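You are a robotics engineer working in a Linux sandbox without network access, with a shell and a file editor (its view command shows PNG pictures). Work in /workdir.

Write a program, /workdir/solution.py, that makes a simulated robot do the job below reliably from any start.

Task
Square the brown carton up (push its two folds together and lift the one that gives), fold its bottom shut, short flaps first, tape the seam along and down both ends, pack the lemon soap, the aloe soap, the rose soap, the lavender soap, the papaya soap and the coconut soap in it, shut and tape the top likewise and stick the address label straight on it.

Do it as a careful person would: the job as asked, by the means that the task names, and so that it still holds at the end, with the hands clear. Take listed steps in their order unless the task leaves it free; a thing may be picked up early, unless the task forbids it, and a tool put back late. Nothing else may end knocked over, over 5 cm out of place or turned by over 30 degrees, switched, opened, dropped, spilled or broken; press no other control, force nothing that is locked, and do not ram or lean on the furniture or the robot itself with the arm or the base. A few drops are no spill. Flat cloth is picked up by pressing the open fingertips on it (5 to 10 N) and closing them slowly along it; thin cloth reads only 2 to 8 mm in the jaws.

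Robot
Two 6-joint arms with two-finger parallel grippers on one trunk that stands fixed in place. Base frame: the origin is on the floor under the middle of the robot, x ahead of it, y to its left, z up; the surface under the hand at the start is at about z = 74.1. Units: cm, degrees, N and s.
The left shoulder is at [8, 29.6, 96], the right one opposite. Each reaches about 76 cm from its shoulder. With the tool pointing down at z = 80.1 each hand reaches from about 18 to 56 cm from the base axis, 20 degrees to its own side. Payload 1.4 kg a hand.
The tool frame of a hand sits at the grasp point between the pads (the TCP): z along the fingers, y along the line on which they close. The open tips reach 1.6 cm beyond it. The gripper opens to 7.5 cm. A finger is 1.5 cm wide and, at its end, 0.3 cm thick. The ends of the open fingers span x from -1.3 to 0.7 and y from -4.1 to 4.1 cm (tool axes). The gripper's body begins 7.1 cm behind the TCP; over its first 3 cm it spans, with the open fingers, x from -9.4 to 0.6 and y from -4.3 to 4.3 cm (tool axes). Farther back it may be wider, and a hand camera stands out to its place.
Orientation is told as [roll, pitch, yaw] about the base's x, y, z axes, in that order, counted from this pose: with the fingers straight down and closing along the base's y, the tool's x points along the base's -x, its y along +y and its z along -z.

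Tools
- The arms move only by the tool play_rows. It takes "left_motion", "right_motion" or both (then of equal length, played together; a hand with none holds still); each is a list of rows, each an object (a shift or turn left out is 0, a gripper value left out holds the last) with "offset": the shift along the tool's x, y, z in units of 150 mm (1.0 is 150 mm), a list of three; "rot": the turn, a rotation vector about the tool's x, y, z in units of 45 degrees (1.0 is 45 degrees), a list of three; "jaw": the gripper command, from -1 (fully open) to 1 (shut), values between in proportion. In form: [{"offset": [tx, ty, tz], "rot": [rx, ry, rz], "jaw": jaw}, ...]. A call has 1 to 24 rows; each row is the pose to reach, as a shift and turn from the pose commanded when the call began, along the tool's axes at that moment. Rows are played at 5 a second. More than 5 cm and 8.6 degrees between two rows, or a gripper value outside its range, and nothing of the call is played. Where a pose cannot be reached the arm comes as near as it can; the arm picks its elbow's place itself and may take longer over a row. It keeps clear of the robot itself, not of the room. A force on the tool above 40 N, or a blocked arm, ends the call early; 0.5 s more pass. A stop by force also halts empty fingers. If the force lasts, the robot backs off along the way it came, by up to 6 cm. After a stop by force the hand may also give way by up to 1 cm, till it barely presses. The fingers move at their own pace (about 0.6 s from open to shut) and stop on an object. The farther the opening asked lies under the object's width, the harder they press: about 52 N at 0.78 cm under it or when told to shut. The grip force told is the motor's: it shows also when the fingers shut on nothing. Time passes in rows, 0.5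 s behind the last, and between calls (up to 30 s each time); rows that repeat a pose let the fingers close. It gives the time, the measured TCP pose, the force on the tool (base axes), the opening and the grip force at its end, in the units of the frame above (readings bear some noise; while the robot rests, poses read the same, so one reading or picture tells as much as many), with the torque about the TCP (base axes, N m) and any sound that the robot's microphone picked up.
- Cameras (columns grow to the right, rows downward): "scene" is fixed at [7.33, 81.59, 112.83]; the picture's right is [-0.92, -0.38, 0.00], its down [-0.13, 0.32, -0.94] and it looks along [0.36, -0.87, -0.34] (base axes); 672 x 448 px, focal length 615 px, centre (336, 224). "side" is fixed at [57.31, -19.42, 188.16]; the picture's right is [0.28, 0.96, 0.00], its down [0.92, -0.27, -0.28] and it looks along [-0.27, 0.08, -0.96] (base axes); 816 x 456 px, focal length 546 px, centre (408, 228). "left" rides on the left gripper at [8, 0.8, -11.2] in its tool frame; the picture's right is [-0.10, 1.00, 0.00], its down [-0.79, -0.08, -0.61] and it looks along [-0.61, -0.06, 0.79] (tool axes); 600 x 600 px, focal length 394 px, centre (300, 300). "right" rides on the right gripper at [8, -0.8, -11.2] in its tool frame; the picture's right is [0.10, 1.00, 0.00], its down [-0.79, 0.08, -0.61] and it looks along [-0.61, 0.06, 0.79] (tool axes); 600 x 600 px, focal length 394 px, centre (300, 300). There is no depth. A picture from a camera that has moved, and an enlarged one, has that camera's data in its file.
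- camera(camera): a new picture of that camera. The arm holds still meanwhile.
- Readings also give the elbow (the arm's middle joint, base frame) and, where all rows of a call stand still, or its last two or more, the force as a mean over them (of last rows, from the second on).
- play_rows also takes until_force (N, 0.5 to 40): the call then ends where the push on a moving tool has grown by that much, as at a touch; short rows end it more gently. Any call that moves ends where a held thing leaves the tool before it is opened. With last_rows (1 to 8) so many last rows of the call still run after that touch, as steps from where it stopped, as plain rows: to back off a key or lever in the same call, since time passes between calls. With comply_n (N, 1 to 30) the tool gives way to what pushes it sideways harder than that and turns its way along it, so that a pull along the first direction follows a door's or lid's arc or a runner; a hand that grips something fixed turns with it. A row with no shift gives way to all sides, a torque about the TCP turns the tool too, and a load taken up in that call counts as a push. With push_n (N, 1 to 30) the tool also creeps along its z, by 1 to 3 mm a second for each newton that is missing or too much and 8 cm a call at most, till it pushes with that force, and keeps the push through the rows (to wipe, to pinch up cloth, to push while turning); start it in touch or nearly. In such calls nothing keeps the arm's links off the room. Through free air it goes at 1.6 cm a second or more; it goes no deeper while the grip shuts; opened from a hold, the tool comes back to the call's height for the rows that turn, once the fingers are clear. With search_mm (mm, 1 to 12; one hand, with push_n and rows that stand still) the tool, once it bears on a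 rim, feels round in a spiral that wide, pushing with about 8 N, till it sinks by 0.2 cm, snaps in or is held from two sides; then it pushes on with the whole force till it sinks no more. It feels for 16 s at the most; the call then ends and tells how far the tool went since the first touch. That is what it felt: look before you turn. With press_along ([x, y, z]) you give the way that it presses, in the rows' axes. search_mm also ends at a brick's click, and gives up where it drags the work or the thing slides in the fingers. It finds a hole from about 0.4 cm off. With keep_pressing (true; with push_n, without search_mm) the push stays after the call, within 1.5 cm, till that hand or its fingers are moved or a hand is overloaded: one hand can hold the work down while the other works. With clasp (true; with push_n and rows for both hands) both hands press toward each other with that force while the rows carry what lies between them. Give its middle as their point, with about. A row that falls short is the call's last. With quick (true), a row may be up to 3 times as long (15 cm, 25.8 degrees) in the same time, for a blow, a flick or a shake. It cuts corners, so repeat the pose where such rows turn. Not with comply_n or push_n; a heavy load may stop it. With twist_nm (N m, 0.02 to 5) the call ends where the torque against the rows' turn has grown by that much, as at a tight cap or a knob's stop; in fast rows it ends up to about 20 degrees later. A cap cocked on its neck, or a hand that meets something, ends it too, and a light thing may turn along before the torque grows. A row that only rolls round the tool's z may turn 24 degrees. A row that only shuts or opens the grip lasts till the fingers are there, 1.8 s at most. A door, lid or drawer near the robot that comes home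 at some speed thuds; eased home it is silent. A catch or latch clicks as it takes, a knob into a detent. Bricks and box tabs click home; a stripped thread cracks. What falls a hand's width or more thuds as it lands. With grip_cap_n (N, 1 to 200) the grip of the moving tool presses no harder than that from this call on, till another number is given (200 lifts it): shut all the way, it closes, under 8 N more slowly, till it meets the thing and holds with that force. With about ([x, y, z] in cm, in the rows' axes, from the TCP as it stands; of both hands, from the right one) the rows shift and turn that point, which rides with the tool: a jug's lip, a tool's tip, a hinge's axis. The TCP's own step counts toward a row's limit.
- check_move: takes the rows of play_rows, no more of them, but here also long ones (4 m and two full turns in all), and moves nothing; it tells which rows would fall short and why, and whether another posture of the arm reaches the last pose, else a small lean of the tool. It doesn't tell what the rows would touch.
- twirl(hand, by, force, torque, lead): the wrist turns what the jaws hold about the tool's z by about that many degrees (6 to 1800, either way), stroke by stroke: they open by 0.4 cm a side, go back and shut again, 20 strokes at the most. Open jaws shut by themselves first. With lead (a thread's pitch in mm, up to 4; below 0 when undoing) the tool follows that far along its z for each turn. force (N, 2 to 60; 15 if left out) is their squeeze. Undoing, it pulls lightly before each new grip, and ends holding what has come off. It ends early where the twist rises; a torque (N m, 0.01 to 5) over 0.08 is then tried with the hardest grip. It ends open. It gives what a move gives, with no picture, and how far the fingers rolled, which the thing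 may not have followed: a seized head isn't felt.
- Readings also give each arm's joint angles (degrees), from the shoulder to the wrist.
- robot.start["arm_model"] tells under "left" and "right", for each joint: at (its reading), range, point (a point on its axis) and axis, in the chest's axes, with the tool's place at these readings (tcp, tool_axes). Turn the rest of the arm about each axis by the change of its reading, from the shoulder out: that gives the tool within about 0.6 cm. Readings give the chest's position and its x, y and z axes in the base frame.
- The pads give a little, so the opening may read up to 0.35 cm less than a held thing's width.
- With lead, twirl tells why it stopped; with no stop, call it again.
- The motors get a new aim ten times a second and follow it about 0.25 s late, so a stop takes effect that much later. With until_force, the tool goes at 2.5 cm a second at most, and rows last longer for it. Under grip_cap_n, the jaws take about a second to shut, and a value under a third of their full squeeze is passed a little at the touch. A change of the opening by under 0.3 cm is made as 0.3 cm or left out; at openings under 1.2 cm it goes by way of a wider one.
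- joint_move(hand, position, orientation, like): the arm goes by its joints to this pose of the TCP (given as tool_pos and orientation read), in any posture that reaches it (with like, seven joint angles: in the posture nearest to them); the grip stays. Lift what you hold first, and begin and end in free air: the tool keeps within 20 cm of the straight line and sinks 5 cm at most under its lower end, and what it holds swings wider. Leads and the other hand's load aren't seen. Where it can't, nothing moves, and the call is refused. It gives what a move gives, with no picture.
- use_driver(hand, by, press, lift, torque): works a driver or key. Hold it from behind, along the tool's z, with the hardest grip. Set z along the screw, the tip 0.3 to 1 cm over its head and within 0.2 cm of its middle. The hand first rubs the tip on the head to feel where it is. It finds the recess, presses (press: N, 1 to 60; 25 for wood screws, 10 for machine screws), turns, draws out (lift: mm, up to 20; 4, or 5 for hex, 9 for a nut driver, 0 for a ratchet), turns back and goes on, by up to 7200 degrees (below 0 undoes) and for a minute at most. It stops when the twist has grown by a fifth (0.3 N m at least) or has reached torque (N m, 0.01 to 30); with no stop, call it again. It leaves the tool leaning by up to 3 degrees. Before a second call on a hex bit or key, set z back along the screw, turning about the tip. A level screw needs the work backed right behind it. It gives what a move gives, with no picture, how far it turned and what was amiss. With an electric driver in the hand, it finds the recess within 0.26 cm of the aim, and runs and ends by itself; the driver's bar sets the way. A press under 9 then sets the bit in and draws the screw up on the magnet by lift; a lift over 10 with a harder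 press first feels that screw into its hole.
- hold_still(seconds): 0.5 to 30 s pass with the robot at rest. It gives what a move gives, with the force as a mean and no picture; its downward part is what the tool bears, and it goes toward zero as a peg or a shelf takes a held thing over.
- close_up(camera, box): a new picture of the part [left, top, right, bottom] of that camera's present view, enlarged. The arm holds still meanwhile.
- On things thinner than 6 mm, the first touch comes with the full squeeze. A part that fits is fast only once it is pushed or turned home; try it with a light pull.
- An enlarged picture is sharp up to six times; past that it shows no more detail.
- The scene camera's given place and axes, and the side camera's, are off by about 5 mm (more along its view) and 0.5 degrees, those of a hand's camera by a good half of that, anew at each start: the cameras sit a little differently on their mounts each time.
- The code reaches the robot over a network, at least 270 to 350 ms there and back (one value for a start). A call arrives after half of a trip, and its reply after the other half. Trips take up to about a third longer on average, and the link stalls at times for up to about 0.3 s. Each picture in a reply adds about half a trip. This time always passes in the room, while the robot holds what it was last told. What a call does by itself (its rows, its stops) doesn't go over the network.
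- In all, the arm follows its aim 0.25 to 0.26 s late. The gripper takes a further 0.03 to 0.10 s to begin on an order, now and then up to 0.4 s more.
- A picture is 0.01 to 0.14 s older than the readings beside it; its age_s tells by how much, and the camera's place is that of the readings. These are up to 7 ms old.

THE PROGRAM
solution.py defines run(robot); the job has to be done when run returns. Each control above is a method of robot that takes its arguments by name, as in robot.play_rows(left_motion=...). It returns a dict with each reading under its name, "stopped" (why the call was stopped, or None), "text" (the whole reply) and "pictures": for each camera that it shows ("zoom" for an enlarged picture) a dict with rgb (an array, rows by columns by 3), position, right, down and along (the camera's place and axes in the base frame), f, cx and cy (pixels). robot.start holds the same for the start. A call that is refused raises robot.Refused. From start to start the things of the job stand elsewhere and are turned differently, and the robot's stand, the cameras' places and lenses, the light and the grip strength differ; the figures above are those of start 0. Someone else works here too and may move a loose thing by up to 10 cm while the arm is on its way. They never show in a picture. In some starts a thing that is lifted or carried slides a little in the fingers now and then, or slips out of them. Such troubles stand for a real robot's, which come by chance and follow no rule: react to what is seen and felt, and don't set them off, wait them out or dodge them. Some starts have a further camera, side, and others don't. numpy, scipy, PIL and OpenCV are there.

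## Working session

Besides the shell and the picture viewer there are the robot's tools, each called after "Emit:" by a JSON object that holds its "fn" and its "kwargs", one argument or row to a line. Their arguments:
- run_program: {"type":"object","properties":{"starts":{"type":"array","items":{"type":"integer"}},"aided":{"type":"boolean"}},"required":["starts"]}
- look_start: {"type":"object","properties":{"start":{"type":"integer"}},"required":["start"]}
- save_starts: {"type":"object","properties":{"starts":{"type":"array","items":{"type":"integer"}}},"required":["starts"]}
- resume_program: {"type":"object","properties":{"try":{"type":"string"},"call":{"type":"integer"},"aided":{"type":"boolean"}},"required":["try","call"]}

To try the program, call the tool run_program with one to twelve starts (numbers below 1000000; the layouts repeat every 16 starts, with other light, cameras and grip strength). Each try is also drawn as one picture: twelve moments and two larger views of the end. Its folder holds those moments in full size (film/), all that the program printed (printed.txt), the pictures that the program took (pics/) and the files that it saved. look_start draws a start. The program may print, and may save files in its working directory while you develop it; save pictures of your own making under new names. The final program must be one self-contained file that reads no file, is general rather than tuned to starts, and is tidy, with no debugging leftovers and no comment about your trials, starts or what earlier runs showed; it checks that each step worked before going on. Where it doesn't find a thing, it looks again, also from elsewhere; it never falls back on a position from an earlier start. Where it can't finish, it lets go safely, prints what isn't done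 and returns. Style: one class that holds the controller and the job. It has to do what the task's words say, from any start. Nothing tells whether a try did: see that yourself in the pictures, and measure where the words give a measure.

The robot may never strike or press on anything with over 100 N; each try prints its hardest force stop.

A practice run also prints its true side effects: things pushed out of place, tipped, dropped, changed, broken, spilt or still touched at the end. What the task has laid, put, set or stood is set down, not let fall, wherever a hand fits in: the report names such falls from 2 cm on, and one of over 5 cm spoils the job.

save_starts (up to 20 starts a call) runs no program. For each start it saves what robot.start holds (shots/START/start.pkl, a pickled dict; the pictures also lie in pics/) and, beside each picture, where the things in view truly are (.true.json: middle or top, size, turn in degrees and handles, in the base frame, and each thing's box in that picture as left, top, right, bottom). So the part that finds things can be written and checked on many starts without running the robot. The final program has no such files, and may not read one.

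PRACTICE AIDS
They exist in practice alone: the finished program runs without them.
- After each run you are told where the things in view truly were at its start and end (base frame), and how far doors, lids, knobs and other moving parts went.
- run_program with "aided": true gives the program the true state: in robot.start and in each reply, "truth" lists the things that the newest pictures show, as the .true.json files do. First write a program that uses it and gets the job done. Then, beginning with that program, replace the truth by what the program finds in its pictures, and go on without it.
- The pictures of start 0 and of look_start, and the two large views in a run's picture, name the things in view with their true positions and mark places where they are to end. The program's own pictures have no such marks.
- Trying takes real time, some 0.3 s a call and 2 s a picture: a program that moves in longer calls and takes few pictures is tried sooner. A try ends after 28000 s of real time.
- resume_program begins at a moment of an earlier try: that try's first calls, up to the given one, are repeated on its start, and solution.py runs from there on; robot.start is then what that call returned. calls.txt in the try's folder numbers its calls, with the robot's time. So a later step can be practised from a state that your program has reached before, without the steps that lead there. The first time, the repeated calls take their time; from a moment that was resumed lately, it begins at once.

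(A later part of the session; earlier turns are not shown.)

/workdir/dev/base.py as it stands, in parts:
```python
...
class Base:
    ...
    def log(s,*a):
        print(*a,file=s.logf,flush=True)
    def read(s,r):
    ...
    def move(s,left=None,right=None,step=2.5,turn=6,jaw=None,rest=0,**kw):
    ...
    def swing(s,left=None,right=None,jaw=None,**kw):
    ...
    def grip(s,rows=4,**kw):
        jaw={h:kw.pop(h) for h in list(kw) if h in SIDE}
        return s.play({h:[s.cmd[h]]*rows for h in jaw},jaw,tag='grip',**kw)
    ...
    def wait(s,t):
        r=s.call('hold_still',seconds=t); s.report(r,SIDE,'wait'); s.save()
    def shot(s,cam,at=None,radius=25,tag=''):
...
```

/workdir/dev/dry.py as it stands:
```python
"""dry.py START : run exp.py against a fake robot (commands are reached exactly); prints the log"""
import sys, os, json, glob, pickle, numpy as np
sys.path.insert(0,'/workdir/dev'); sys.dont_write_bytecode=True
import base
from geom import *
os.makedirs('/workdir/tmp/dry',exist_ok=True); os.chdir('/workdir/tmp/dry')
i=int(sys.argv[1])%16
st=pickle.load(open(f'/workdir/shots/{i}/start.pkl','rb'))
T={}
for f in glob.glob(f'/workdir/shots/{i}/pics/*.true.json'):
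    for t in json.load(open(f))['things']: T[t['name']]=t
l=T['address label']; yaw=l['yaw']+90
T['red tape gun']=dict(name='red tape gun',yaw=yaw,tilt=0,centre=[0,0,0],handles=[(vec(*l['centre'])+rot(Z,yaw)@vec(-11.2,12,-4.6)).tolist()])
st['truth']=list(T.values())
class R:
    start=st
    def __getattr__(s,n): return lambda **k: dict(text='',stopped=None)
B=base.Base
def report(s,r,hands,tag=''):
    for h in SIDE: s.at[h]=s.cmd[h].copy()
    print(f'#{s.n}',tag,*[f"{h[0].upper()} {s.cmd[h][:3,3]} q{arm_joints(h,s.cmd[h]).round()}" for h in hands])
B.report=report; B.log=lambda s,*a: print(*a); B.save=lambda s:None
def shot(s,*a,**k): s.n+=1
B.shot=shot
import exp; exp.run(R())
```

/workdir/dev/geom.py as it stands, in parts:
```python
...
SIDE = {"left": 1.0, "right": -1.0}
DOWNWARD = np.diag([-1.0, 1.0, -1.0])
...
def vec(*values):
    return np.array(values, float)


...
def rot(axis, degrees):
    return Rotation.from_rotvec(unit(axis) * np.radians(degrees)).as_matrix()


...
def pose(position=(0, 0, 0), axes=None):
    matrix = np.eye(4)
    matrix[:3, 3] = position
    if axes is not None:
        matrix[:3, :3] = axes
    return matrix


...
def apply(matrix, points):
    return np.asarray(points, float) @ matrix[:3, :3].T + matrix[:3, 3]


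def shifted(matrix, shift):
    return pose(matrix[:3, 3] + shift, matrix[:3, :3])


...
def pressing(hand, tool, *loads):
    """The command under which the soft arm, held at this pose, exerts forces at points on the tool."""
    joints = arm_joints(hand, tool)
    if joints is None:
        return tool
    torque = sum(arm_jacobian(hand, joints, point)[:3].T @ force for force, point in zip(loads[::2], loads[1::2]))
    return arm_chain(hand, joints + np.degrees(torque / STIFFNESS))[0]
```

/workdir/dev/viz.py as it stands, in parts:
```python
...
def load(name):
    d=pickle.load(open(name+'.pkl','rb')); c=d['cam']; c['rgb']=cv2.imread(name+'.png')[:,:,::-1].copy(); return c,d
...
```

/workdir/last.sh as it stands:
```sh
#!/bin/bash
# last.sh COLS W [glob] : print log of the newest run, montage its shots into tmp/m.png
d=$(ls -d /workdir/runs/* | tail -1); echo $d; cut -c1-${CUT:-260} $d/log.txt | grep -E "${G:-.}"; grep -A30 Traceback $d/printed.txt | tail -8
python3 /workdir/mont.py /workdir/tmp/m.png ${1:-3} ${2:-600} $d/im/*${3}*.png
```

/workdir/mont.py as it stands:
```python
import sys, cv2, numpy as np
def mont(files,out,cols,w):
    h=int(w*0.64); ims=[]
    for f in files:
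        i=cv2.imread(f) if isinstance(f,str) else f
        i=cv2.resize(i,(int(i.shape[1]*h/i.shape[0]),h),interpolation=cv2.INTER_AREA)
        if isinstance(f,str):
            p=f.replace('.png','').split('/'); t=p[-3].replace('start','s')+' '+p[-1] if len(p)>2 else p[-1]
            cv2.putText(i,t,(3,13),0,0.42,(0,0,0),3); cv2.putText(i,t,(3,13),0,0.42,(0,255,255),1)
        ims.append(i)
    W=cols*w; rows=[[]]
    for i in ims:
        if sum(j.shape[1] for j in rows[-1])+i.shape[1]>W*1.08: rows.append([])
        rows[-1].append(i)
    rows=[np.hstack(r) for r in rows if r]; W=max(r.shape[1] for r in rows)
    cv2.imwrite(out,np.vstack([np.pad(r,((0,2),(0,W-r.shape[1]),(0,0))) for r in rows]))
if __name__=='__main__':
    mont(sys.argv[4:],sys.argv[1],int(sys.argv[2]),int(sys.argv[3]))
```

Emit:
{"fn": "resume_program", "kwargs": {
  "try": "010_start15",
  "call": 26,
  "aided": true
}}

```text
start 15: the program ran to its end; ended at 104 s after 17 calls; force stops 0; side effects: soap carton left is still touched; picture: runs/021_start15/film.png
truly, at the start (base frame, cm): brown carton middle [44.2, 7.4, 75.4], turned -94.0 degrees; lemon soap middle [38.8, 31.3, 77.6], turned -26.0 degrees; brown carton inside top [39.7, 7.6, 83.5], turned -94.0 degrees; aloe soap middle [46.4, 27.6, 77.6], turned -26.0 degrees; rose soap middle [43.1, 40.0, 77.6], turned -26.0 degrees; lavender soap middle [50.7, 36.2, 77.6], turned -26.0 degrees; papaya soap middle [47.4, 48.6, 77.6], turned -26.0 degrees; coconut soap middle [55.0, 44.8, 77.6], turned -26.0 degrees; address label middle [50.4, -50.9, 83.8], turned -83.0 degrees; brown carton back bottom flap middle [34.1, -8.0, 76.3], turned to 0.0 degrees (shut 90.0, open 0.0); brown carton right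 bottom flap middle [34.3, -11.1, 75.6], turned to -0.0 degrees (shut 90.0, open 0.0); brown carton front bottom flap middle [35.0, 7.9, 75.4], turned to 0.0 degrees (shut 90.0, open 0.0); brown carton left bottom flap middle [35.6, 10.9, 76.0], turned to 0.0 degrees (shut 90.0, open 0.0); soap board middle [46.7, 37.6, 75.7], turned -26.0 degrees; brown carton back wall middle [43.2, -8.6, 76.3], turned to 178.0 degrees (shut 90.0, open 0.0); brown carton right wall middle [43.0, -11.6, 75.6], turned to 2.0 degrees (shut 90.0, open 0.0)
truly, at the end (base frame, cm): brown carton middle [43.6, 9.4, 75.4], turned -88.0 degrees; lemon soap middle [38.8, 31.3, 77.6], turned -26.0 degrees; aloe soap middle [46.6, 27.7, 77.6], turned -26.0 degrees; rose soap middle [43.1, 40.0, 77.6], turned -26.0 degrees; lavender soap middle [50.7, 36.2, 77.6], turned -26.0 degrees; papaya soap middle [47.4, 48.6, 77.6], turned -26.0 degrees; coconut soap middle [55.0, 44.8, 77.6], turned -26.0 degrees; address label middle [50.4, -50.9, 83.8], turned -83.0 degrees; brown carton left wall middle [43.3, 16.0, 82.2], turned to 55.2 degrees (shut 90.0, open 0.0); brown carton left bottom flap middle [34.6, 15.7, 82.2], turned to 0.0 degrees (shut 90.0, open 0.0); brown carton left top flap middle [52.1, 16.3, 82.2], turned to 0.9 degrees (shut 90.0, open 0.0); brown carton back wall middle [43.9, 0.3, 88.9], turned to 124.8 degrees (shut 90.0, open 0.0); brown carton right wall middle [44.2, -6.3, 82.0], turned to 55.2 degrees (shut 90.0, open 0.0); brown carton back bottom flap middle [34.8, 0.0, 88.9], turned to 0.2 degrees (shut 90.0, open 0.0); brown carton right bottom flap middle [35.5, -6.6, 82.0], turned to 0.3 degrees (shut 90.0, open 0.0); brown carton front bottom flap middle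 [34.5, 9.1, 75.4], turned to 0.7 degrees (shut 90.0, open 0.0)
truly, parts that move: brown carton back bottom flap turns from 90 (shut) to 0 (open) degrees: 0 at the start, 0 to 0.2 on the way, 0.2 at the end; brown carton right bottom flap turns from 90 (shut) to 0 (open) degrees: -0 at the start, -0 to 0.3 on the way, 0.3 at the end; brown carton front bottom flap turns from 90 (shut) to 0 (open) degrees: 0 at the start, 0 to 0.7 on the way, 0.7 at the end; brown carton left bottom flap turns from 90 (shut) to 0 (open) degrees: 0 at the start, 0 to 0 on the way, 0 at the end; brown carton back wall turns from 90 (shut) to 0 (open) degrees: 178 at the start, 86.8 to 178 on the way, 124.8 at the end; brown carton right wall turns from 90 (shut) to 0 (open) degrees: 2 at the start, 2 to 93.2 on the way, 55.2 at the end; brown carton right top flap turns from 90 (shut) to 0 (open) degrees: -0 at the start, -0 to -0 on the way, -0 at the end; brown carton left wall turns from 90 (shut) to 0 (open) degrees: 93.2 at the start, 47.2 to 93.2 on the way, 55.2 at the end
```

```bash
cd /workdir && CUT=200 ./last.sh 3 560
```

```text
/workdir/runs/021_start15
#27 t=78.8  | R [ 39.5 -18.7  91.4] e[-0.4  0.  -1. ] a1.5 F[-0.8  0.1 -1. ] w0.0
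#28 t=81.9  | L [44.5 19.8 94.3] e[0.2 0.3 0.2] a1.2 F[0.7 0.8 0.2] w0.0 | R [ 38.7 -16.1  93.8] e[ 0.1 -0.  -0.2] a0.7 F[ 2.   0.5 -0.3] w7.51
#29 t=83.7  | L [44.3 17.2 85. ] e[0.4 0.2 0.9] a1.9 F[-0.7  0.  -0.2] w0.0 | R [ 38.9 -13.7  84.4] e[-0.1 -0.1  0.3] a0.3 F[ 0.  -1.1  1.6] w7.51
#30 t=86.8  | L [43.3 14.2 85.2] e[2.2 2.1 0.6] a5.9 F[ 2.2 11.1  1.3] w0.0 | R [ 38.4 -10.6  85. ] e[ 0.5 -1.7 -0.2] a3.1 F[ -3.4 -12.    1.6] w7.51
#31 shot side : C[42.5, 1.3, 75.4] yaw-99.0 tilt0 kbf=0 kw=89.8 lbf=0 ltf=0.8 lw=90.2 rbf=-0 rtf=-0 rw=90.2
#32 shot side : C[42.5, 1.3, 75.4] yaw-99.0 tilt0 kbf=0 kw=89.8 lbf=0 ltf=0.8 lw=90.2 rbf=-0 rtf=-0 rw=90.2
#33 t=89.2  | L [42.4 14.2 87.7] e[ 1.9  2.  -1. ] a6.0 F[ 2.4  9.7 -1. ] w0.0 | R [ 39.4 -10.6  88.2] e[ 1.  -1.5 -0.8] a5.1 F[-1.3 -9.2 -0.1] w7.51
#34 shot side : C[42.9, 1.4, 77.0] yaw-96.0 tilt9 kw=99.5 lbf=0 ltf=0.8 lw=80.5 rbf=-0 rtf=-0 rw=80.5
#35 t=93.3  | L [37.1 10.1 94.5] e[-0.3  0.1 -0.5] a0.6 F[-0.3  0.1 -1.4] w0.0 | R [ 37.3 -12.1  94.2] e[-0.1 -0.1 -0.7] a1.4 F[-0.8  0.3 -1.1] w7.51
#36 shot side : C[42.4, 2.3, 75.4] yaw-90.0 tilt0 kbf=0.1 kw=101.8 lbf=0 ltf=0.8 lw=78.2 rbf=0.3 rtf=-0 rw=78.2
#37 t=97.6  | L [39.1  9.9 94.7] e[-0.1  0.   0.1] a0.5 F[-2.1 -0.4 -0.6] w0.0 | R [ 39.3 -12.   94.9] e[-0.  -0.1  0.3] a1.1 F[ 0.6 -0.2 -0.5] w7.51
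#38 shot side : C[42.4, 2.3, 75.4] yaw-90.0 tilt0 kbf=0.1 kw=101.8 lbf=0 ltf=0.8 lw=78.2 rbf=0.3 rtf=-0 rw=78.2
#39 t=100.1  | L [41.   8.8 90.2] e[-0.1  0.2  0.5] a1.0 F[-1.6  0.1 -0.3] w0.0 | R [ 41.5 -12.8  90.5] e[ 0.2 -0.1  0.8] a1.8 F[-1.2 -0.4  1.1] w7.51
#40 shot side : C[43.6, 9.4, 75.7] yaw-87.0 tilt2 fbf=0.7 kbf=0.1 kw=132.8 lbf=0 ltf=0.8 lw=47.2 rbf=0.3 rw=47.2
#41 t=102.7  | L [41.6 13.8 89.1] e[ 0.1 -0.1  0.4] a0.5 F[-0.8 -0.5  0.9] w0.0 | R [ 41.7 -17.8  89. ] e[0.1 0.2 0.3] a0.6 F[-2.   1.5  0.7] w7.51
#42 shot scene : C[43.6, 9.4, 75.4] yaw-88.0 tilt0 fbf=0.7 kbf=0.2 kw=124.8 lbf=0 ltf=0.9 lw=55.2 rbf=0.3 rw=55.2
#43 shot side : C[43.6, 9.4, 75.4] yaw-88.0 tilt0 fbf=0.7 kbf=0.2 kw=124.8 lbf=0 ltf=0.9 lw=55.2 rbf=0.3 rw=55.2
```

View /workdir/tmp/m.png

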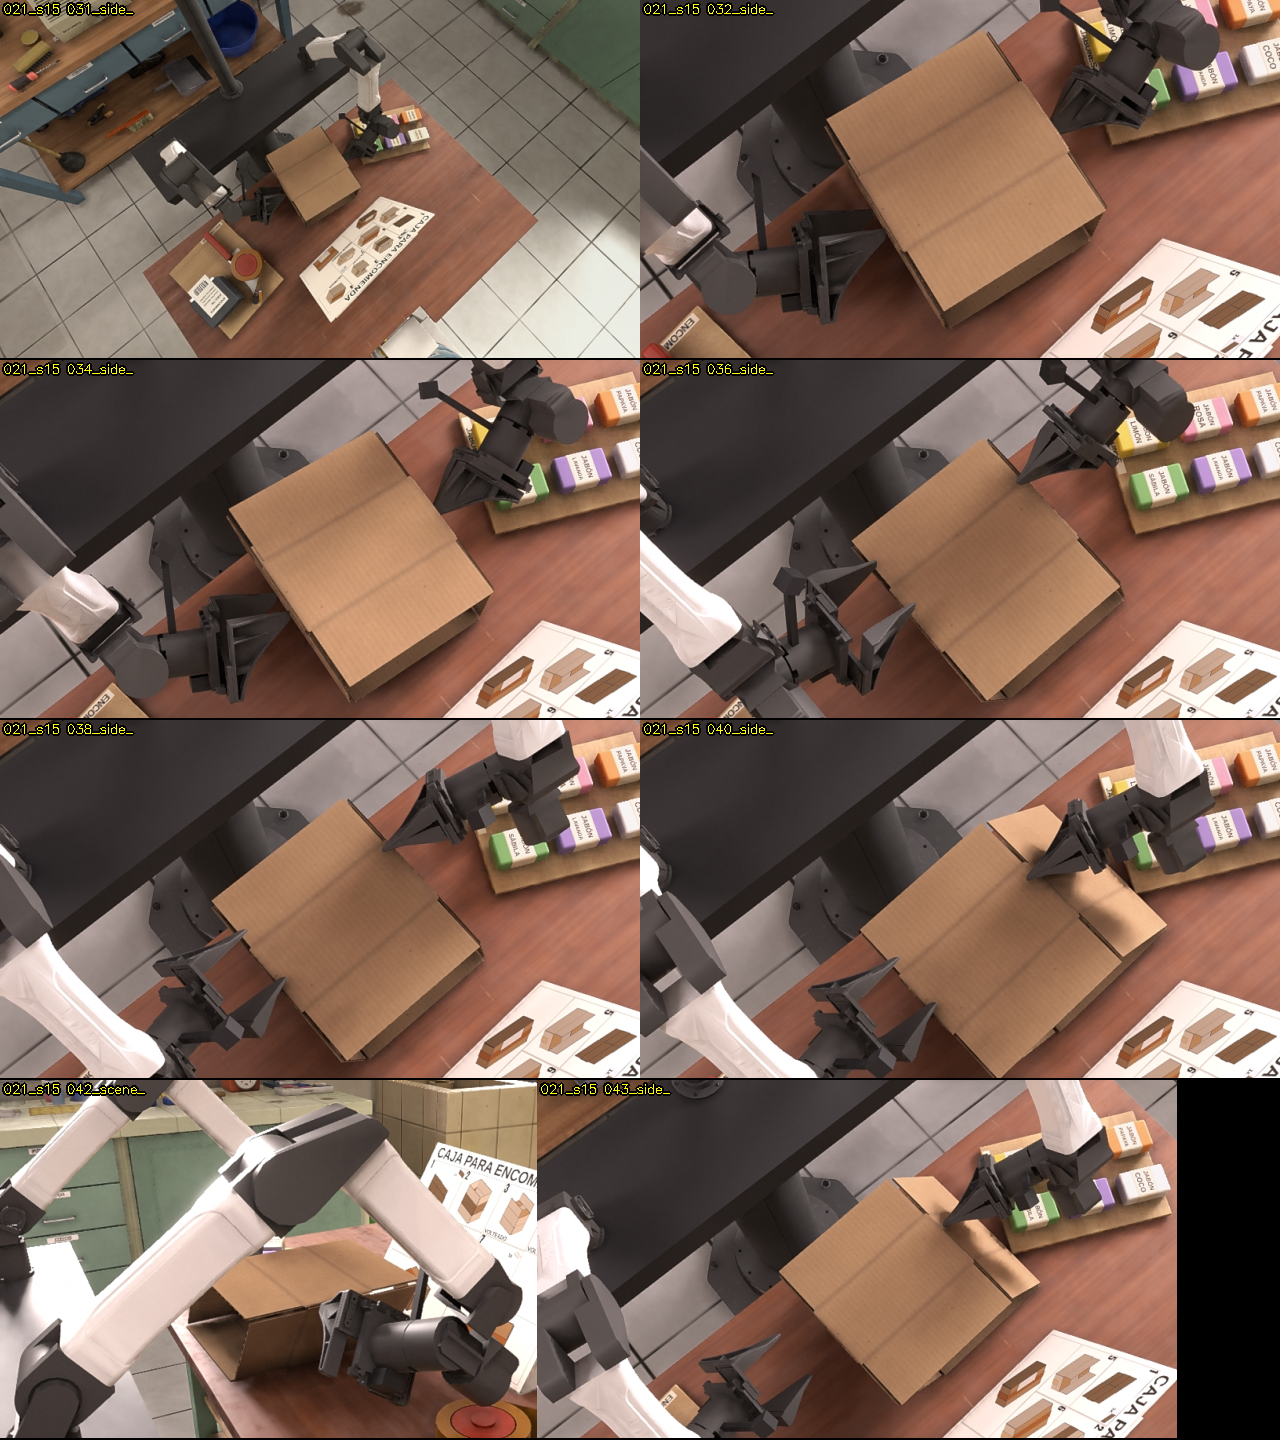

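```bash
cd /workdir && python3 - <<'EOF'
import pickle,sys,numpy as np
sys.path.insert(0,'dev')
from geom import *
np.set_printoptions(precision=1,suppress=True)
for n in ('032_side_','034_side_'):
    d=pickle.load(open(f'runs/021_start15/im/{n}.pkl','rb'))
    for k,t in d['truth'].items():
        if 'carton' in k: print(k,t.get('centre',t.get('top')),t.get('axis'),t.get('pivot'))
    for h in SIDE: print(h,apply(d['at'][h],[(-1.3,d['width'][h]/2,1.6),(-1.3,-d['width'][h]/2,1.6),(0.6,0,1.6)]))
EOF
python3 - <<'EOF'
import cv2
a=cv2.imread('/workdir/runs/021_start15/im/032_side_.png');b=cv2.imread('/workdir/runs/021_start15/im/034_side_.png')
import numpy as np
cv2.imwrite('/workdir/tmp/m.png',cv2.resize(np.vstack([a,b]),None,fx=1.3,fy=1.3))
EOF
```

```text
brown carton [42.5, 1.3, 75.4] None None
brown carton left wall [44.2, 12.3, 83.7] [-0.99, 0.15, 0.0] [44.2, 12.1, 91.7]
brown carton right wall [40.8, -9.8, 83.6] [-0.99, 0.15, 0.0] [40.8, -9.6, 75.5]
brown carton right bottom flap [32.1, -8.5, 83.5] [0.0, 0.0, -1.0] [36.1, -9.1, 83.5]
brown carton left bottom flap [35.5, 13.6, 83.7] [0.0, 0.0, 1.0] [39.6, 13.0, 83.7]
brown carton left top flap [52.8, 10.9, 83.7] [0.0, 0.0, -1.0] [48.8, 11.6, 83.7]
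brown carton right top flap [49.4, -11.1, 83.5] [0.0, 0.0, 1.0] [45.4, -10.5, 83.5]
brown carton back wall [42.5, 1.2, 91.8] [-0.99, 0.15, 0.0] [40.8, -9.6, 91.5]
brown carton back bottom flap [33.4, 2.6, 91.8] [-0.15, -0.99, -0.01] [37.5, 2.0, 91.8]
left [[44.7 13.1 84.2]
 [44.7 13.1 84.2]
 [43.2 12.5 85.1]]
right [[ 42.1 -10.3  87.1]
 [ 38.   -9.7  80.8]
 [ 38.8  -9.   84.8]]
brown carton [42.9, 1.4, 77.0] None None
brown carton inside [38.6, 3.1, 85.1] None None
brown carton right wall [41.8, -9.6, 86.9] [-0.99, 0.11, 0.0] [41.8, -9.3, 78.9]
brown carton left wall [44.1, 12.4, 83.6] [-0.99, 0.11, 0.0] [44.1, 12.1, 91.6]
brown carton right bottom flap [33.1, -8.7, 86.9] [0.0, 0.02, -1.0] [37.1, -9.1, 86.9]
brown carton left bottom flap [35.4, 13.3, 83.6] [0.0, -0.01, 1.0] [39.5, 12.9, 83.6]
brown carton left top flap [52.8, 11.4, 83.5] [0.0, 0.01, -1.0] [48.8, 11.9, 83.6]
brown carton right top flap [50.5, -10.6, 86.8] [0.0, -0.02, 1.0] [46.4, -10.1, 86.9]
brown carton back wall [43.0, 1.3, 93.4] [-0.99, 0.11, 0.0] [41.8, -9.6, 94.9]
left [[43.9 13.3 86.6]
 [43.9 13.3 86.6]
 [42.4 12.5 87.5]]
right [[ 43.1 -10.2  90.3]
 [ 38.9  -9.8  84. ]
 [ 39.7  -8.9  88.1]]
```

View /workdir/tmp/m.png

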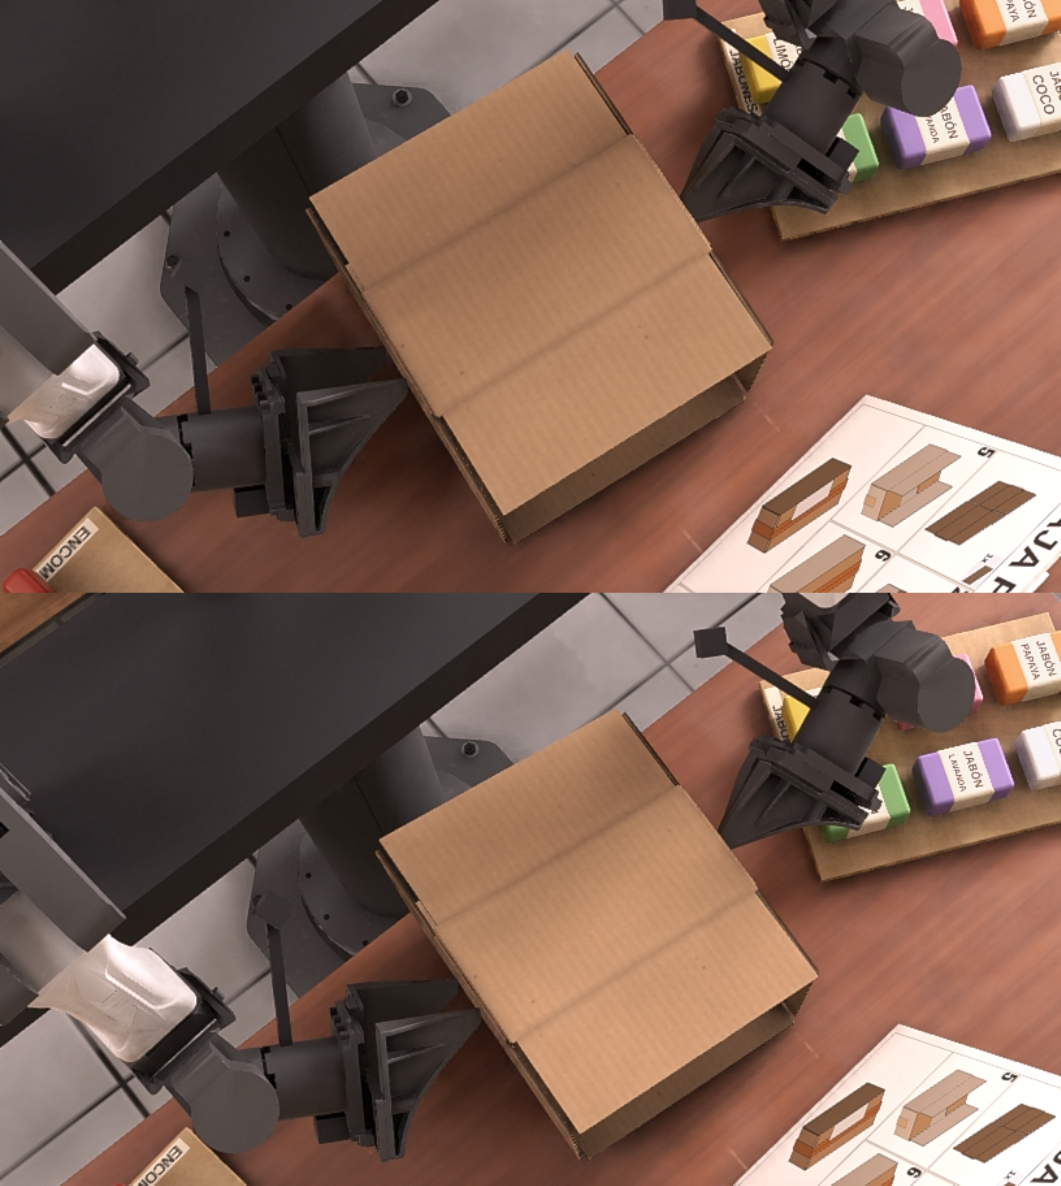

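```bash
cd /workdir && cat > dev/exp.py <<'EOF'
from base import *
TIP=vec(-0.3,0,1.6)
def run(robot):
    s=Base(robot,('021_start15',30))
    zt=s.mem['zt']
    def clasp(h,c,yaw,psi,gap=0,f=0,beta=30):
        sg=SIDE[h]; R=rot(Z,yaw)
        A=R@rot(Y,psi)@rot(X,-sg*(90-beta))@rot(Z,sg*90)@DOWNWARD
        p=vec(*c)+R@vec(0,sg*(11.36+.4+gap),0)
        return pressing(h,pose(p-A@TIP,A),-sg*f*R[:,1],TIP)
    def both(*a,**k): return {h:clasp(h,*a,**k) for h in SIDE}
    c=vec(42.3,1.6,zt+8.3); p0=-56
    for dz in (-1,-2,-3,0):
        s.move(**both(c+dz*Z,-9,p0,0,13),step=.5,rest=3)
    s.shot('side',c,22)
    s.move(**both(c,-9,p0,2),step=1)
    s.grip(left=7.5)
    s.move(**both(c,-9,p0,0,13),step=.7,rest=2)
    for dz in (-1,-2,-3,0,2,4):
        s.move(**both(c+dz*Z,-9,p0,0,13),step=.5,rest=3)
    s.shot('side',c,22)
    s.wait(10)
    s.shot('side',c,22)
EOF
```

```text
(no output)
```

Emit:
{"fn": "resume_program", "kwargs": {
  "try": "021_start15",
  "call": 30,
  "aided": true
}}

```text
start 15: the program ran to its end; ended at 130 s after 18 calls; force stops 0; side effects: soap carton right is still touched; soap carton left is still touched; picture: runs/022_start15/film.png
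truly, at the start (base frame, cm): brown carton middle [44.2, 7.4, 75.4], turned -94.0 degrees; lemon soap middle [38.8, 31.3, 77.6], turned -26.0 degrees; brown carton inside top [39.7, 7.6, 83.5], turned -94.0 degrees; aloe soap middle [46.4, 27.6, 77.6], turned -26.0 degrees; rose soap middle [43.1, 40.0, 77.6], turned -26.0 degrees; lavender soap middle [50.7, 36.2, 77.6], turned -26.0 degrees; papaya soap middle [47.4, 48.6, 77.6], turned -26.0 degrees; coconut soap middle [55.0, 44.8, 77.6], turned -26.0 degrees; address label middle [50.4, -50.9, 83.8], turned -83.0 degrees; brown carton back bottom flap middle [34.1, -8.0, 76.3], turned to 0.0 degrees (shut 90.0, open 0.0); brown carton right bottom flap middle [34.3, -11.1, 75.6], turned to -0.0 degrees (shut 90.0, open 0.0); brown carton front bottom flap middle [35.0, 7.9, 75.4], turned to 0.0 degrees (shut 90.0, open 0.0); brown carton left bottom flap middle [35.6, 10.9, 76.0], turned to 0.0 degrees (shut 90.0, open 0.0); soap board middle [46.7, 37.6, 75.7], turned -26.0 degrees; brown carton back wall middle [43.2, -8.6, 76.3], turned to 178.0 degrees (shut 90.0, open 0.0); brown carton right wall middle [43.0, -11.6, 75.6], turned to 2.0 degrees (shut 90.0, open 0.0)
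truly, at the end (base frame, cm): brown carton middle [43.3, 1.8, 77.7], turned -96.0 degrees; lemon soap middle [38.8, 31.3, 77.6], turned -26.0 degrees; aloe soap middle [46.6, 28.6, 77.6], turned -25.0 degrees; rose soap middle [43.1, 40.0, 77.6], turned -26.0 degrees; lavender soap middle [50.7, 36.2, 77.6], turned -26.0 degrees; papaya soap middle [47.4, 48.6, 77.6], turned -26.0 degrees; coconut soap middle [55.0, 44.8, 77.6], turned -26.0 degrees; address label middle [50.4, -50.9, 83.8], turned -83.0 degrees; brown carton right wall middle [41.9, -9.5, 88.1], turned to 74.9 degrees (shut 90.0, open 0.0); brown carton left wall middle [44.2, 12.3, 83.6], turned to 74.9 degrees (shut 90.0, open 0.0); brown carton right bottom flap middle [33.2, -8.6, 87.9], turned to -0.0 degrees (shut 90.0, open 0.0); brown carton left bottom flap middle [35.5, 13.2, 83.5], turned to 0.0 degrees (shut 90.0, open 0.0); brown carton left top flap middle [52.9, 11.3, 83.8], turned to 0.8 degrees (shut 90.0, open 0.0); brown carton right top flap middle [50.6, -10.4, 88.3], turned to -0.0 degrees (shut 90.0, open 0.0); brown carton back wall middle [42.8, 1.0, 94.0], turned to 105.2 degrees (shut 90.0, open 0.0); brown carton back bottom flap middle [33.8, 1.9, 93.8], turned to 0.1 degrees (shut 90.0, open 0.0)
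truly, parts that move: brown carton back bottom flap turns from 90 (shut) to 0 (open) degrees: 0 at the start, 0 to 0.1 on the way, 0.1 at the end; brown carton right bottom flap turns from 90 (shut) to 0 (open) degrees: -0 at the start, -0 to -0 on the way, -0 at the end; brown carton front bottom flap turns from 90 (shut) to 0 (open) degrees: 0 at the start, 0 to 0.8 on the way, 0.8 at the end; brown carton left bottom flap turns from 90 (shut) to 0 (open) degrees: 0 at the start, 0 to 0 on the way, 0 at the end; brown carton back wall turns from 90 (shut) to 0 (open) degrees: 178 at the start, 86.8 to 178 on the way, 105.2 at the end; brown carton right wall turns from 90 (shut) to 0 (open) degrees: 2 at the start, 2 to 93.2 on the way, 74.9 at the end; brown carton right top flap turns from 90 (shut) to 0 (open) degrees: -0 at the start, -0 to -0 on the way, -0 at the end; brown carton left wall turns from 90 (shut) to 0 (open) degrees: 93.2 at the start, 74.9 to 93.2 on the way, 74.9 at the end
```

```bash
cd /workdir && CUT=200 ./last.sh 3 560
```

```text
/workdir/runs/022_start15
#31 t=89.0  | L [43.5 14.2 85. ] e[2.4 2.2 1.4] a7.0 F[ 1.3 10.9  5.1] w0.0 | R [ 38.4 -10.5  84.9] e[ 0.5 -1.5  0.7] a2.6 F[ -4.1 -14.4   4.9] w7.47
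#32 t=91.0  | L [43.7 14.2 84.8] e[2.6 2.1 2.3] a8.2 F[ 2.3 11.3  8.2] w0.0 | R [ 38.4 -10.5  84.8] e[ 0.5 -1.5  1.6] a2.6 F[ -4.3 -14.8   6.9] w7.47
  !! margin right 0.8 [  9.4  53.2 145.6 -87.2  39.6 102.5]
#33 t=93.0  | L [43.8 14.2 84.7] e[2.8 2.1 3.1] a9.1 F[ 1.8  9.7 10.4] w0.0 | R [ 38.4 -10.5  84.6] e[ 0.5 -1.5  2.4] a3.9 F[ -4.3 -16.1  10.5] w7.44
#34 t=96.0  | L [43.6 14.3 85. ] e[2.5 2.2 0.4] a6.5 F[4.  9.9 1.4] w0.0 | R [ 38.6 -10.5  84.9] e[ 0.7 -1.5 -0.3] a2.6 F[ -2.2 -11.4  -0.7] w7.51
#35 shot side : C[42.8, 1.4, 75.4] yaw-99.0 tilt0 kbf=0 kw=90 lbf=0 ltf=0.8 lw=90 rbf=-0 rtf=-0 rw=90
#36 shot side : C[42.8, 1.4, 75.4] yaw-99.0 tilt0 kbf=0 kw=90 lbf=0 ltf=0.8 lw=90 rbf=-0 rtf=-0 rw=90
#37 t=99.1  | L [43.7 16.  85. ] e[-0.1 -0.5  0.9] a3.4 F[ 0.5 -2.   3.3] w0.0 | R [ 39.1 -12.9  84. ] e[ 0.   0.2 -0. ] a0.4 F[ 0.1 -0.1 -0.6] w7.51
#38 t=101.1 grip | L [44.5 16.2 86.8] e[ 0.7 -0.3  2.7] a7.9 F[ 0.2 -1.9  5.8] w7.44
#39 t=104.0  | L [42.9 14.1 85.8] e[1.8 2.  1.2] a5.0 F[ 1.4 12.6  3.6] w7.47 | R [ 38.4 -10.8  84.3] e[ 0.5 -1.9 -0.9] a4.4 F[ -2.5 -13.7   1.5] w7.51
#40 t=106.0  | L [42.9 14.2 85.7] e[1.8 2.2 2.1] a5.1 F[ 1.4 13.6  7. ] w7.44 | R [ 38.4 -10.7  84.3] e[ 0.5 -1.7  0.2] a3.0 F[ -4.  -16.9   4.5] w7.47
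#41 t=108.1  | L [43.  14.4 85.6] e[1.9 2.4 3. ] a5.5 F[ 2.1 13.8  8.9] w7.44 | R [ 38.4 -10.6  84.3] e[ 0.4 -1.6  1.1] a2.3 F[ -4.6 -18.2   7.7] w7.44
  !! margin right 0.8 [  9.4  53.2 145.6 -87.2  39.6 102.5]
#42 t=110.1  | L [43.  14.6 85.3] e[2.  2.5 3.7] a6.3 F[ 0.7 13.8 11.4] w7.44 | R [ 38.3 -10.6  84.2] e[ 0.4 -1.6  2. ] a3.5 F[ -5.3 -18.8  10.6] w7.44
#43 t=112.9  | L [43.  14.3 85.6] e[1.9 2.2 1. ] a4.5 F[ 2.9 11.4  3. ] w7.47 | R [ 38.5 -10.7  84.4] e[ 0.6 -1.7 -0.8] a3.7 F[ -2.8 -13.7  -0.2] w7.51
#44 t=115.4  | L [43.  14.2 85.9] e[ 1.8  2.1 -0.7] a5.4 F[ 2.6 10.5 -1.8] w7.47 | R [ 38.6 -10.6  86.1] e[ 0.7 -1.6 -1.1] a4.4 F[ -1.3 -11.2  -1. ] w7.51
#45 t=117.8  | L [42.9 14.  87.8] e[ 1.8  1.9 -0.8] a5.6 F[ 1.8  9.1 -0.4] w7.51 | R [ 39.  -10.4  88.9] e[ 1.2 -1.4 -0.3] a4.1 F[-0.2 -8.9 -0.1] w7.51
#46 shot side : C[43.3, 1.8, 77.7] yaw-96.0 tilt12 kbf=0.1 kw=105.1 lbf=0 ltf=0.8 lw=74.9 rbf=-0 rtf=-0 rw=74.9
#47 t=129.1 wait | L [42.9 14.  87.8] e[ 1.8  1.9 -0.8] a5.6 F[ 1.5  9.2 -0.1] w7.51 | R [ 39.  -10.4  88.9] e[ 1.2 -1.4 -0.3] a4.1 F[-0.4 -9.2  0.2] w7.51
#48 shot side : C[43.3, 1.8, 77.7] yaw-96.0 tilt12 kbf=0.1 kw=105.1 lbf=0 ltf=0.8 lw=74.9 rbf=-0 rtf=-0 rw=74.9
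```

```bash
cd /workdir && python3 - <<'EOF'
s=open('dev/exp.py').read()
s=s[:s.index("    for dz in (-1,-2,-3,0):")].replace("('021_start15',30)","('022_start15',48)")
s+='''    for dz in (5,6,7,8):
        s.move(left=clasp('left',c+dz*Z,-9,p0,0,13),step=.5,rest=3)
        s.shot('side',c+vec(0,11,4),8)
        s.log(s.truth['brown carton left wall']['centre'])
    s.shot('left')
'''
open('dev/exp.py','w').write(s)
EOF
```

```text
(no output)
```

Emit:
{"fn": "resume_program", "kwargs": {
  "try": "022_start15",
  "call": 48,
  "aided": true
}}

```text
start 15: the program ran to its end; ended at 141 s after 9 calls; force stops 0; side effects: soap carton right is still touched; soap carton left is still touched; picture: runs/023_start15/film.png
truly, at the start (base frame, cm): brown carton middle [44.2, 7.4, 75.4], turned -94.0 degrees; lemon soap middle [38.8, 31.3, 77.6], turned -26.0 degrees; brown carton inside top [39.7, 7.6, 83.5], turned -94.0 degrees; aloe soap middle [46.4, 27.6, 77.6], turned -26.0 degrees; rose soap middle [43.1, 40.0, 77.6], turned -26.0 degrees; lavender soap middle [50.7, 36.2, 77.6], turned -26.0 degrees; papaya soap middle [47.4, 48.6, 77.6], turned -26.0 degrees; coconut soap middle [55.0, 44.8, 77.6], turned -26.0 degrees; address label middle [50.4, -50.9, 83.8], turned -83.0 degrees; brown carton back bottom flap middle [34.1, -8.0, 76.3], turned to 0.0 degrees (shut 90.0, open 0.0); brown carton right bottom flap middle [34.3, -11.1, 75.6], turned to -0.0 degrees (shut 90.0, open 0.0); brown carton front bottom flap middle [35.0, 7.9, 75.4], turned to 0.0 degrees (shut 90.0, open 0.0); brown carton left bottom flap middle [35.6, 10.9, 76.0], turned to 0.0 degrees (shut 90.0, open 0.0); soap board middle [46.7, 37.6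, 75.7], turned -26.0 degrees; brown carton back wall middle [43.2, -8.6, 76.3], turned to 178.0 degrees (shut 90.0, open 0.0); brown carton right wall middle [43.0, -11.6, 75.6], turned to 2.0 degrees (shut 90.0, open 0.0)
truly, at the end (base frame, cm): brown carton middle [42.9, 2.4, 77.7], turned -92.0 degrees; lemon soap middle [38.8, 31.3, 77.6], turned -26.0 degrees; aloe soap middle [46.6, 28.6, 77.6], turned -25.0 degrees; lavender soap middle [50.7, 36.2, 77.6], turned -26.0 degrees; papaya soap middle [47.4, 48.6, 77.6], turned -26.0 degrees; coconut soap middle [55.0, 44.8, 77.6], turned -26.0 degrees; address label middle [50.4, -50.9, 83.8], turned -83.0 degrees; brown carton right wall middle [42.3, -9.5, 88.0], turned to 71.5 degrees (shut 90.0, open 0.0); brown carton right bottom flap middle [33.5, -9.1, 87.8], turned to -0.0 degrees (shut 90.0, open 0.0); brown carton left wall middle [43.2, 12.4, 83.6], turned to 71.6 degrees (shut 90.0, open 0.0); brown carton left bottom flap middle [34.5, 12.8, 83.4], turned to 0.0 degrees (shut 90.0, open 0.0); brown carton right top flap middle [51.0, -9.8, 88.2], turned to -0.0 degrees (shut 90.0, open 0.0); brown carton left top flap middle [51.9, 12.1, 83.8], turned to 0.8 degrees (shut 90.0, open 0.0); brown carton back wall middle [42.5, 0.6, 93.9], turned to 108.5 degrees (shut 90.0, open 0.0); brown carton back bottom flap middle [33.4, 0.9, 93.7], turned to 0.1 degrees (shut 90.0, open 0.0); brown carton back top flap middle [51.7, 0.2, 94.1], turned to 0.1 degrees (shut 90.0, open 0.0)
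truly, parts that move: brown carton back bottom flap turns from 90 (shut) to 0 (open) degrees: 0 at the start, 0 to 0.1 on the way, 0.1 at the end; brown carton right bottom flap turns from 90 (shut) to 0 (open) degrees: -0 at the start, -0 to -0 on the way, -0 at the end; brown carton front bottom flap turns from 90 (shut) to 0 (open) degrees: 0 at the start, 0 to 0.8 on the way, 0.8 at the end; brown carton left bottom flap turns from 90 (shut) to 0 (open) degrees: 0 at the start, 0 to 0 on the way, 0 at the end; brown carton back wall turns from 90 (shut) to 0 (open) degrees: 178 at the start, 86.8 to 178 on the way, 108.5 at the end; brown carton right wall turns from 90 (shut) to 0 (open) degrees: 2 at the start, 2 to 93.2 on the way, 71.5 at the end; brown carton right top flap turns from 90 (shut) to 0 (open) degrees: -0 at the start, -0 to -0 on the way, -0 at the end; brown carton left wall turns from 90 (shut) to 0 (open) degrees: 93.2 at the start, 71.6 to 93.2 on the way, 71.6 at the end
```

```bash
cd /workdir && CUT=200 ./last.sh 3 560
```

```text
/workdir/runs/023_start15
#49 t=131.8  | L [42.9 13.9 88.8] e[ 1.7  1.8 -0.9] a5.4 F[ 1.2  9.2 -0.3] w7.51
#50 shot side : C[43.3, 1.8, 77.7] yaw-96.0 tilt12 kbf=0.1 ktf=0.1 kw=105.2 lbf=0 ltf=0.8 lw=74.8 rbf=-0 rtf=-0 rw=74.8
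[44.2, 12.3, 83.6]
#51 t=134.3  | L [42.7 13.9 89.7] e[ 1.6  1.8 -1. ] a5.1 F[ 1.2  8.9 -0.1] w7.51
#52 shot side : C[43.3, 1.8, 77.7] yaw-96.0 tilt12 kbf=0.1 ktf=0.1 kw=105.4 lbf=0 ltf=0.8 lw=74.6 rbf=-0 rtf=-0 rw=74.6
[44.2, 12.3, 83.6]
#53 t=136.8  | L [42.5 13.7 90.6] e[ 1.3  1.7 -1. ] a4.6 F[ 0.9  8.2 -0.4] w7.51
#54 shot side : C[43.3, 2.0, 77.7] yaw-95.0 tilt12 kbf=0.1 ktf=0.1 kw=106.5 lbf=0 ltf=0.8 lw=73.5 rbf=-0 rtf=-0 rw=73.5
[43.9, 12.3, 83.6]
#55 t=139.4  | L [42.1 13.5 91.3] e[ 0.8  1.5 -1.3] a3.9 F[ 0.4  8.2 -2.6] w7.51
#56 shot side : C[42.9, 2.4, 77.7] yaw-92.0 tilt12 kbf=0.1 ktf=0.1 kw=108.5 lbf=0 ltf=0.8 lw=71.6 rbf=-0 rtf=-0 rw=71.5
[43.2, 12.4, 83.6]
#57 shot left : C[42.9, 2.4, 77.7] yaw-92.0 tilt12 kbf=0.1 ktf=0.1 kw=108.5 lbf=0 ltf=0.8 lw=71.6 rbf=-0 rtf=-0 rw=71.5
```

View /workdir/tmp/m.png

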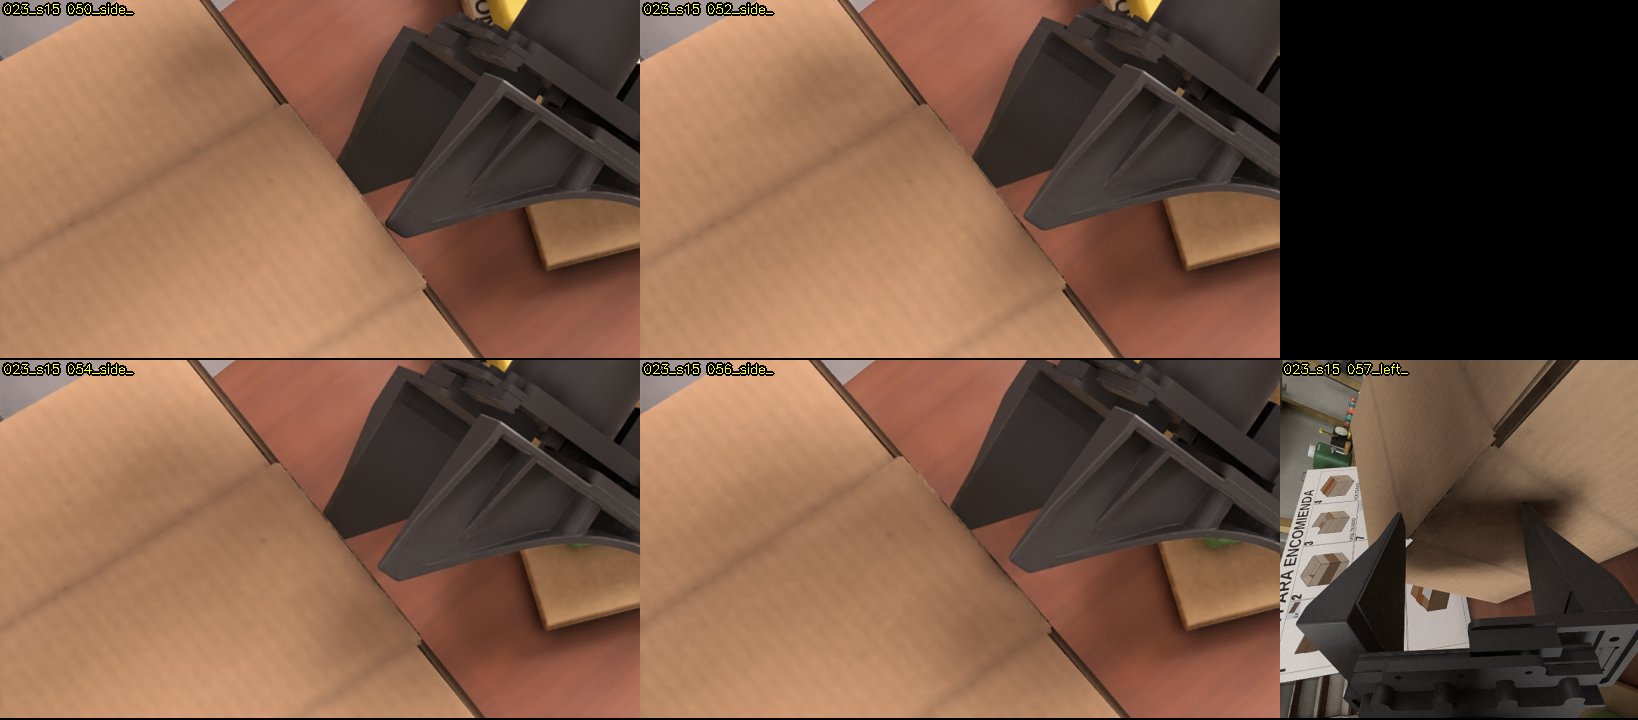

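```bash
cd /workdir && cat > dev/exp.py <<'EOF'
from base import *
TIP=vec(-0.3,0,1.6)
def run(robot):
    s=Base(robot,('010_start15',26))
    zt=s.mem['zt']
    def clasp(h,c,yaw,psi,gap=0,f=0,beta=42):
        sg=SIDE[h]; R=rot(Z,yaw)
        A=R@rot(Y,psi)@rot(X,-sg*(90-beta))@rot(Z,sg*90)@DOWNWARD
        p=vec(*c)+R@vec(0,sg*(11.36+.4+gap),0)
        return pressing(h,pose(p-A@TIP,A),-sg*f*R[:,1],TIP)
    def both(*a,**k): return {h:clasp(h,*a,**k) for h in SIDE}
    c=vec(42.3,1.6,zt+8.3); p0=-25
    s.move(right=shifted(s.cmd['right'],(0,-4,3)))
    s.swing(**both(c+10*Z,-9,p0,5),jaw={'left':7.5,'right':7.5})
    s.move(**both(c,-9,p0,2.5))
    s.move(**both(c,-9,p0,0,10),step=.7,rest=2)
    for dz in (-1.5,-3,0):
        s.move(**both(c+dz*Z,-9,p0,0,10),step=.5,rest=3)
    s.shot('side',c,22)
    for dz in (1.5,3,4.5):
        s.move(left=clasp('left',c+dz*Z,-9,p0,0,10),right=clasp('right',c+(dz-1)*Z,-9,p0,0,10),step=.5,rest=3)
        s.shot('side',c,22)
        s.log(s.truth['brown carton left wall']['centre'],s.truth['brown carton right wall']['centre'])
    for dz in (0,-1.5,-3):
        s.move(**both(c+dz*Z,-9,p0,0,10),step=.5,rest=3)
EOF
python3 dev/dry.py 15 | grep '!!'
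```

```text
(no output)
```

Emit:
{"fn": "resume_program", "kwargs": {
  "try": "010_start15",
  "call": 26,
  "aided": true
}}

```text
start 15: the program ran to its end; ended at 111 s after 18 calls; force stops 0; side effects: soap carton right is still touched; soap carton left is still touched; soap carton left bottom is still touched; soap carton back bottom is still touched; picture: runs/024_start15/film.png
truly, at the start (base frame, cm): brown carton middle [44.2, 7.4, 75.4], turned -94.0 degrees; lemon soap middle [38.8, 31.3, 77.6], turned -26.0 degrees; brown carton inside top [39.7, 7.6, 83.5], turned -94.0 degrees; aloe soap middle [46.4, 27.6, 77.6], turned -26.0 degrees; rose soap middle [43.1, 40.0, 77.6], turned -26.0 degrees; lavender soap middle [50.7, 36.2, 77.6], turned -26.0 degrees; papaya soap middle [47.4, 48.6, 77.6], turned -26.0 degrees; coconut soap middle [55.0, 44.8, 77.6], turned -26.0 degrees; address label middle [50.4, -50.9, 83.8], turned -83.0 degrees; brown carton back bottom flap middle [34.1, -8.0, 76.3], turned to 0.0 degrees (shut 90.0, open 0.0); brown carton right bottom flap middle [34.3, -11.1, 75.6], turned to -0.0 degrees (shut 90.0, open 0.0); brown carton front bottom flap middle [35.0, 7.9, 75.4], turned to 0.0 degrees (shut 90.0, open 0.0); brown carton left bottom flap middle [35.6, 10.9, 76.0], turned to 0.0 degrees (shut 90.0, open 0.0); soap board middle [46.7, 37.6, 75.7], turned -26.0 degrees; brown carton back wall middle [43.2, -8.6, 76.3], turned to 178.0 degrees (shut 90.0, open 0.0); brown carton right wall middle [43.0, -11.6, 75.6], turned to 2.0 degrees (shut 90.0, open 0.0)
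truly, at the end (base frame, cm): brown carton middle [42.9, -1.0, 77.6], turned -107.0 degrees; lemon soap middle [38.8, 31.3, 77.6], turned -26.0 degrees; brown carton inside top [38.1, -1.2, 85.6], turned -107.0 degrees; aloe soap middle [46.6, 27.6, 77.6], turned -26.0 degrees; rose soap middle [43.1, 40.0, 77.6], turned -26.0 degrees; lavender soap middle [50.7, 36.2, 77.6], turned -26.0 degrees; papaya soap middle [47.4, 48.6, 77.6], turned -26.0 degrees; coconut soap middle [55.0, 44.8, 77.6], turned -26.0 degrees; address label middle [50.4, -50.9, 83.8], turned -83.0 degrees; brown carton right wall middle [40.5, -8.8, 83.1], turned to 122.1 degrees (shut 90.0, open 0.0); brown carton left wall middle [46.9, 12.1, 87.4], turned to 122.1 degrees (shut 90.0, open 0.0); brown carton left bottom flap middle [38.6, 14.6, 87.4], turned to 1.4 degrees (shut 90.0, open 0.0); brown carton right bottom flap middle [32.1, -6.2, 83.1], turned to -0.0 degrees (shut 90.0, open 0.0); brown carton right top flap middle [48.8, -11.3, 83.1], turned to -0.0 degrees (shut 90.0, open 0.0); brown carton left top flap middle [55.3, 9.5, 87.4], turned to 0.8 degrees (shut 90.0, open 0.0); brown carton back wall middle [44.5, 4.3, 92.9], turned to 57.9 degrees (shut 90.0, open 0.0)
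truly, parts that move: brown carton back bottom flap turns from 90 (shut) to 0 (open) degrees: 0 at the start, -0.3 to 0.1 on the way, 0.1 at the end; brown carton right bottom flap turns from 90 (shut) to 0 (open) degrees: -0 at the start, -0 to -0 on the way, -0 at the end; brown carton front bottom flap turns from 90 (shut) to 0 (open) degrees: 0 at the start, 0 to 0.8 on the way, 0.8 at the end; brown carton left bottom flap turns from 90 (shut) to 0 (open) degrees: 0 at the start, 0 to 4.3 on the way, 1.4 at the end; brown carton back wall turns from 90 (shut) to 0 (open) degrees: 178 at the start, 51.3 to 178 on the way, 57.9 at the end; brown carton right wall turns from 90 (shut) to 0 (open) degrees: 2 at the start, 2 to 128.7 on the way, 122.1 at the end; brown carton right top flap turns from 90 (shut) to 0 (open) degrees: -0 at the start, -0 to -0 on the way, -0 at the end; brown carton left wall turns from 90 (shut) to 0 (open) degrees: 93.2 at the start, 93.2 to 128.7 on the way, 122.1 at the end
```

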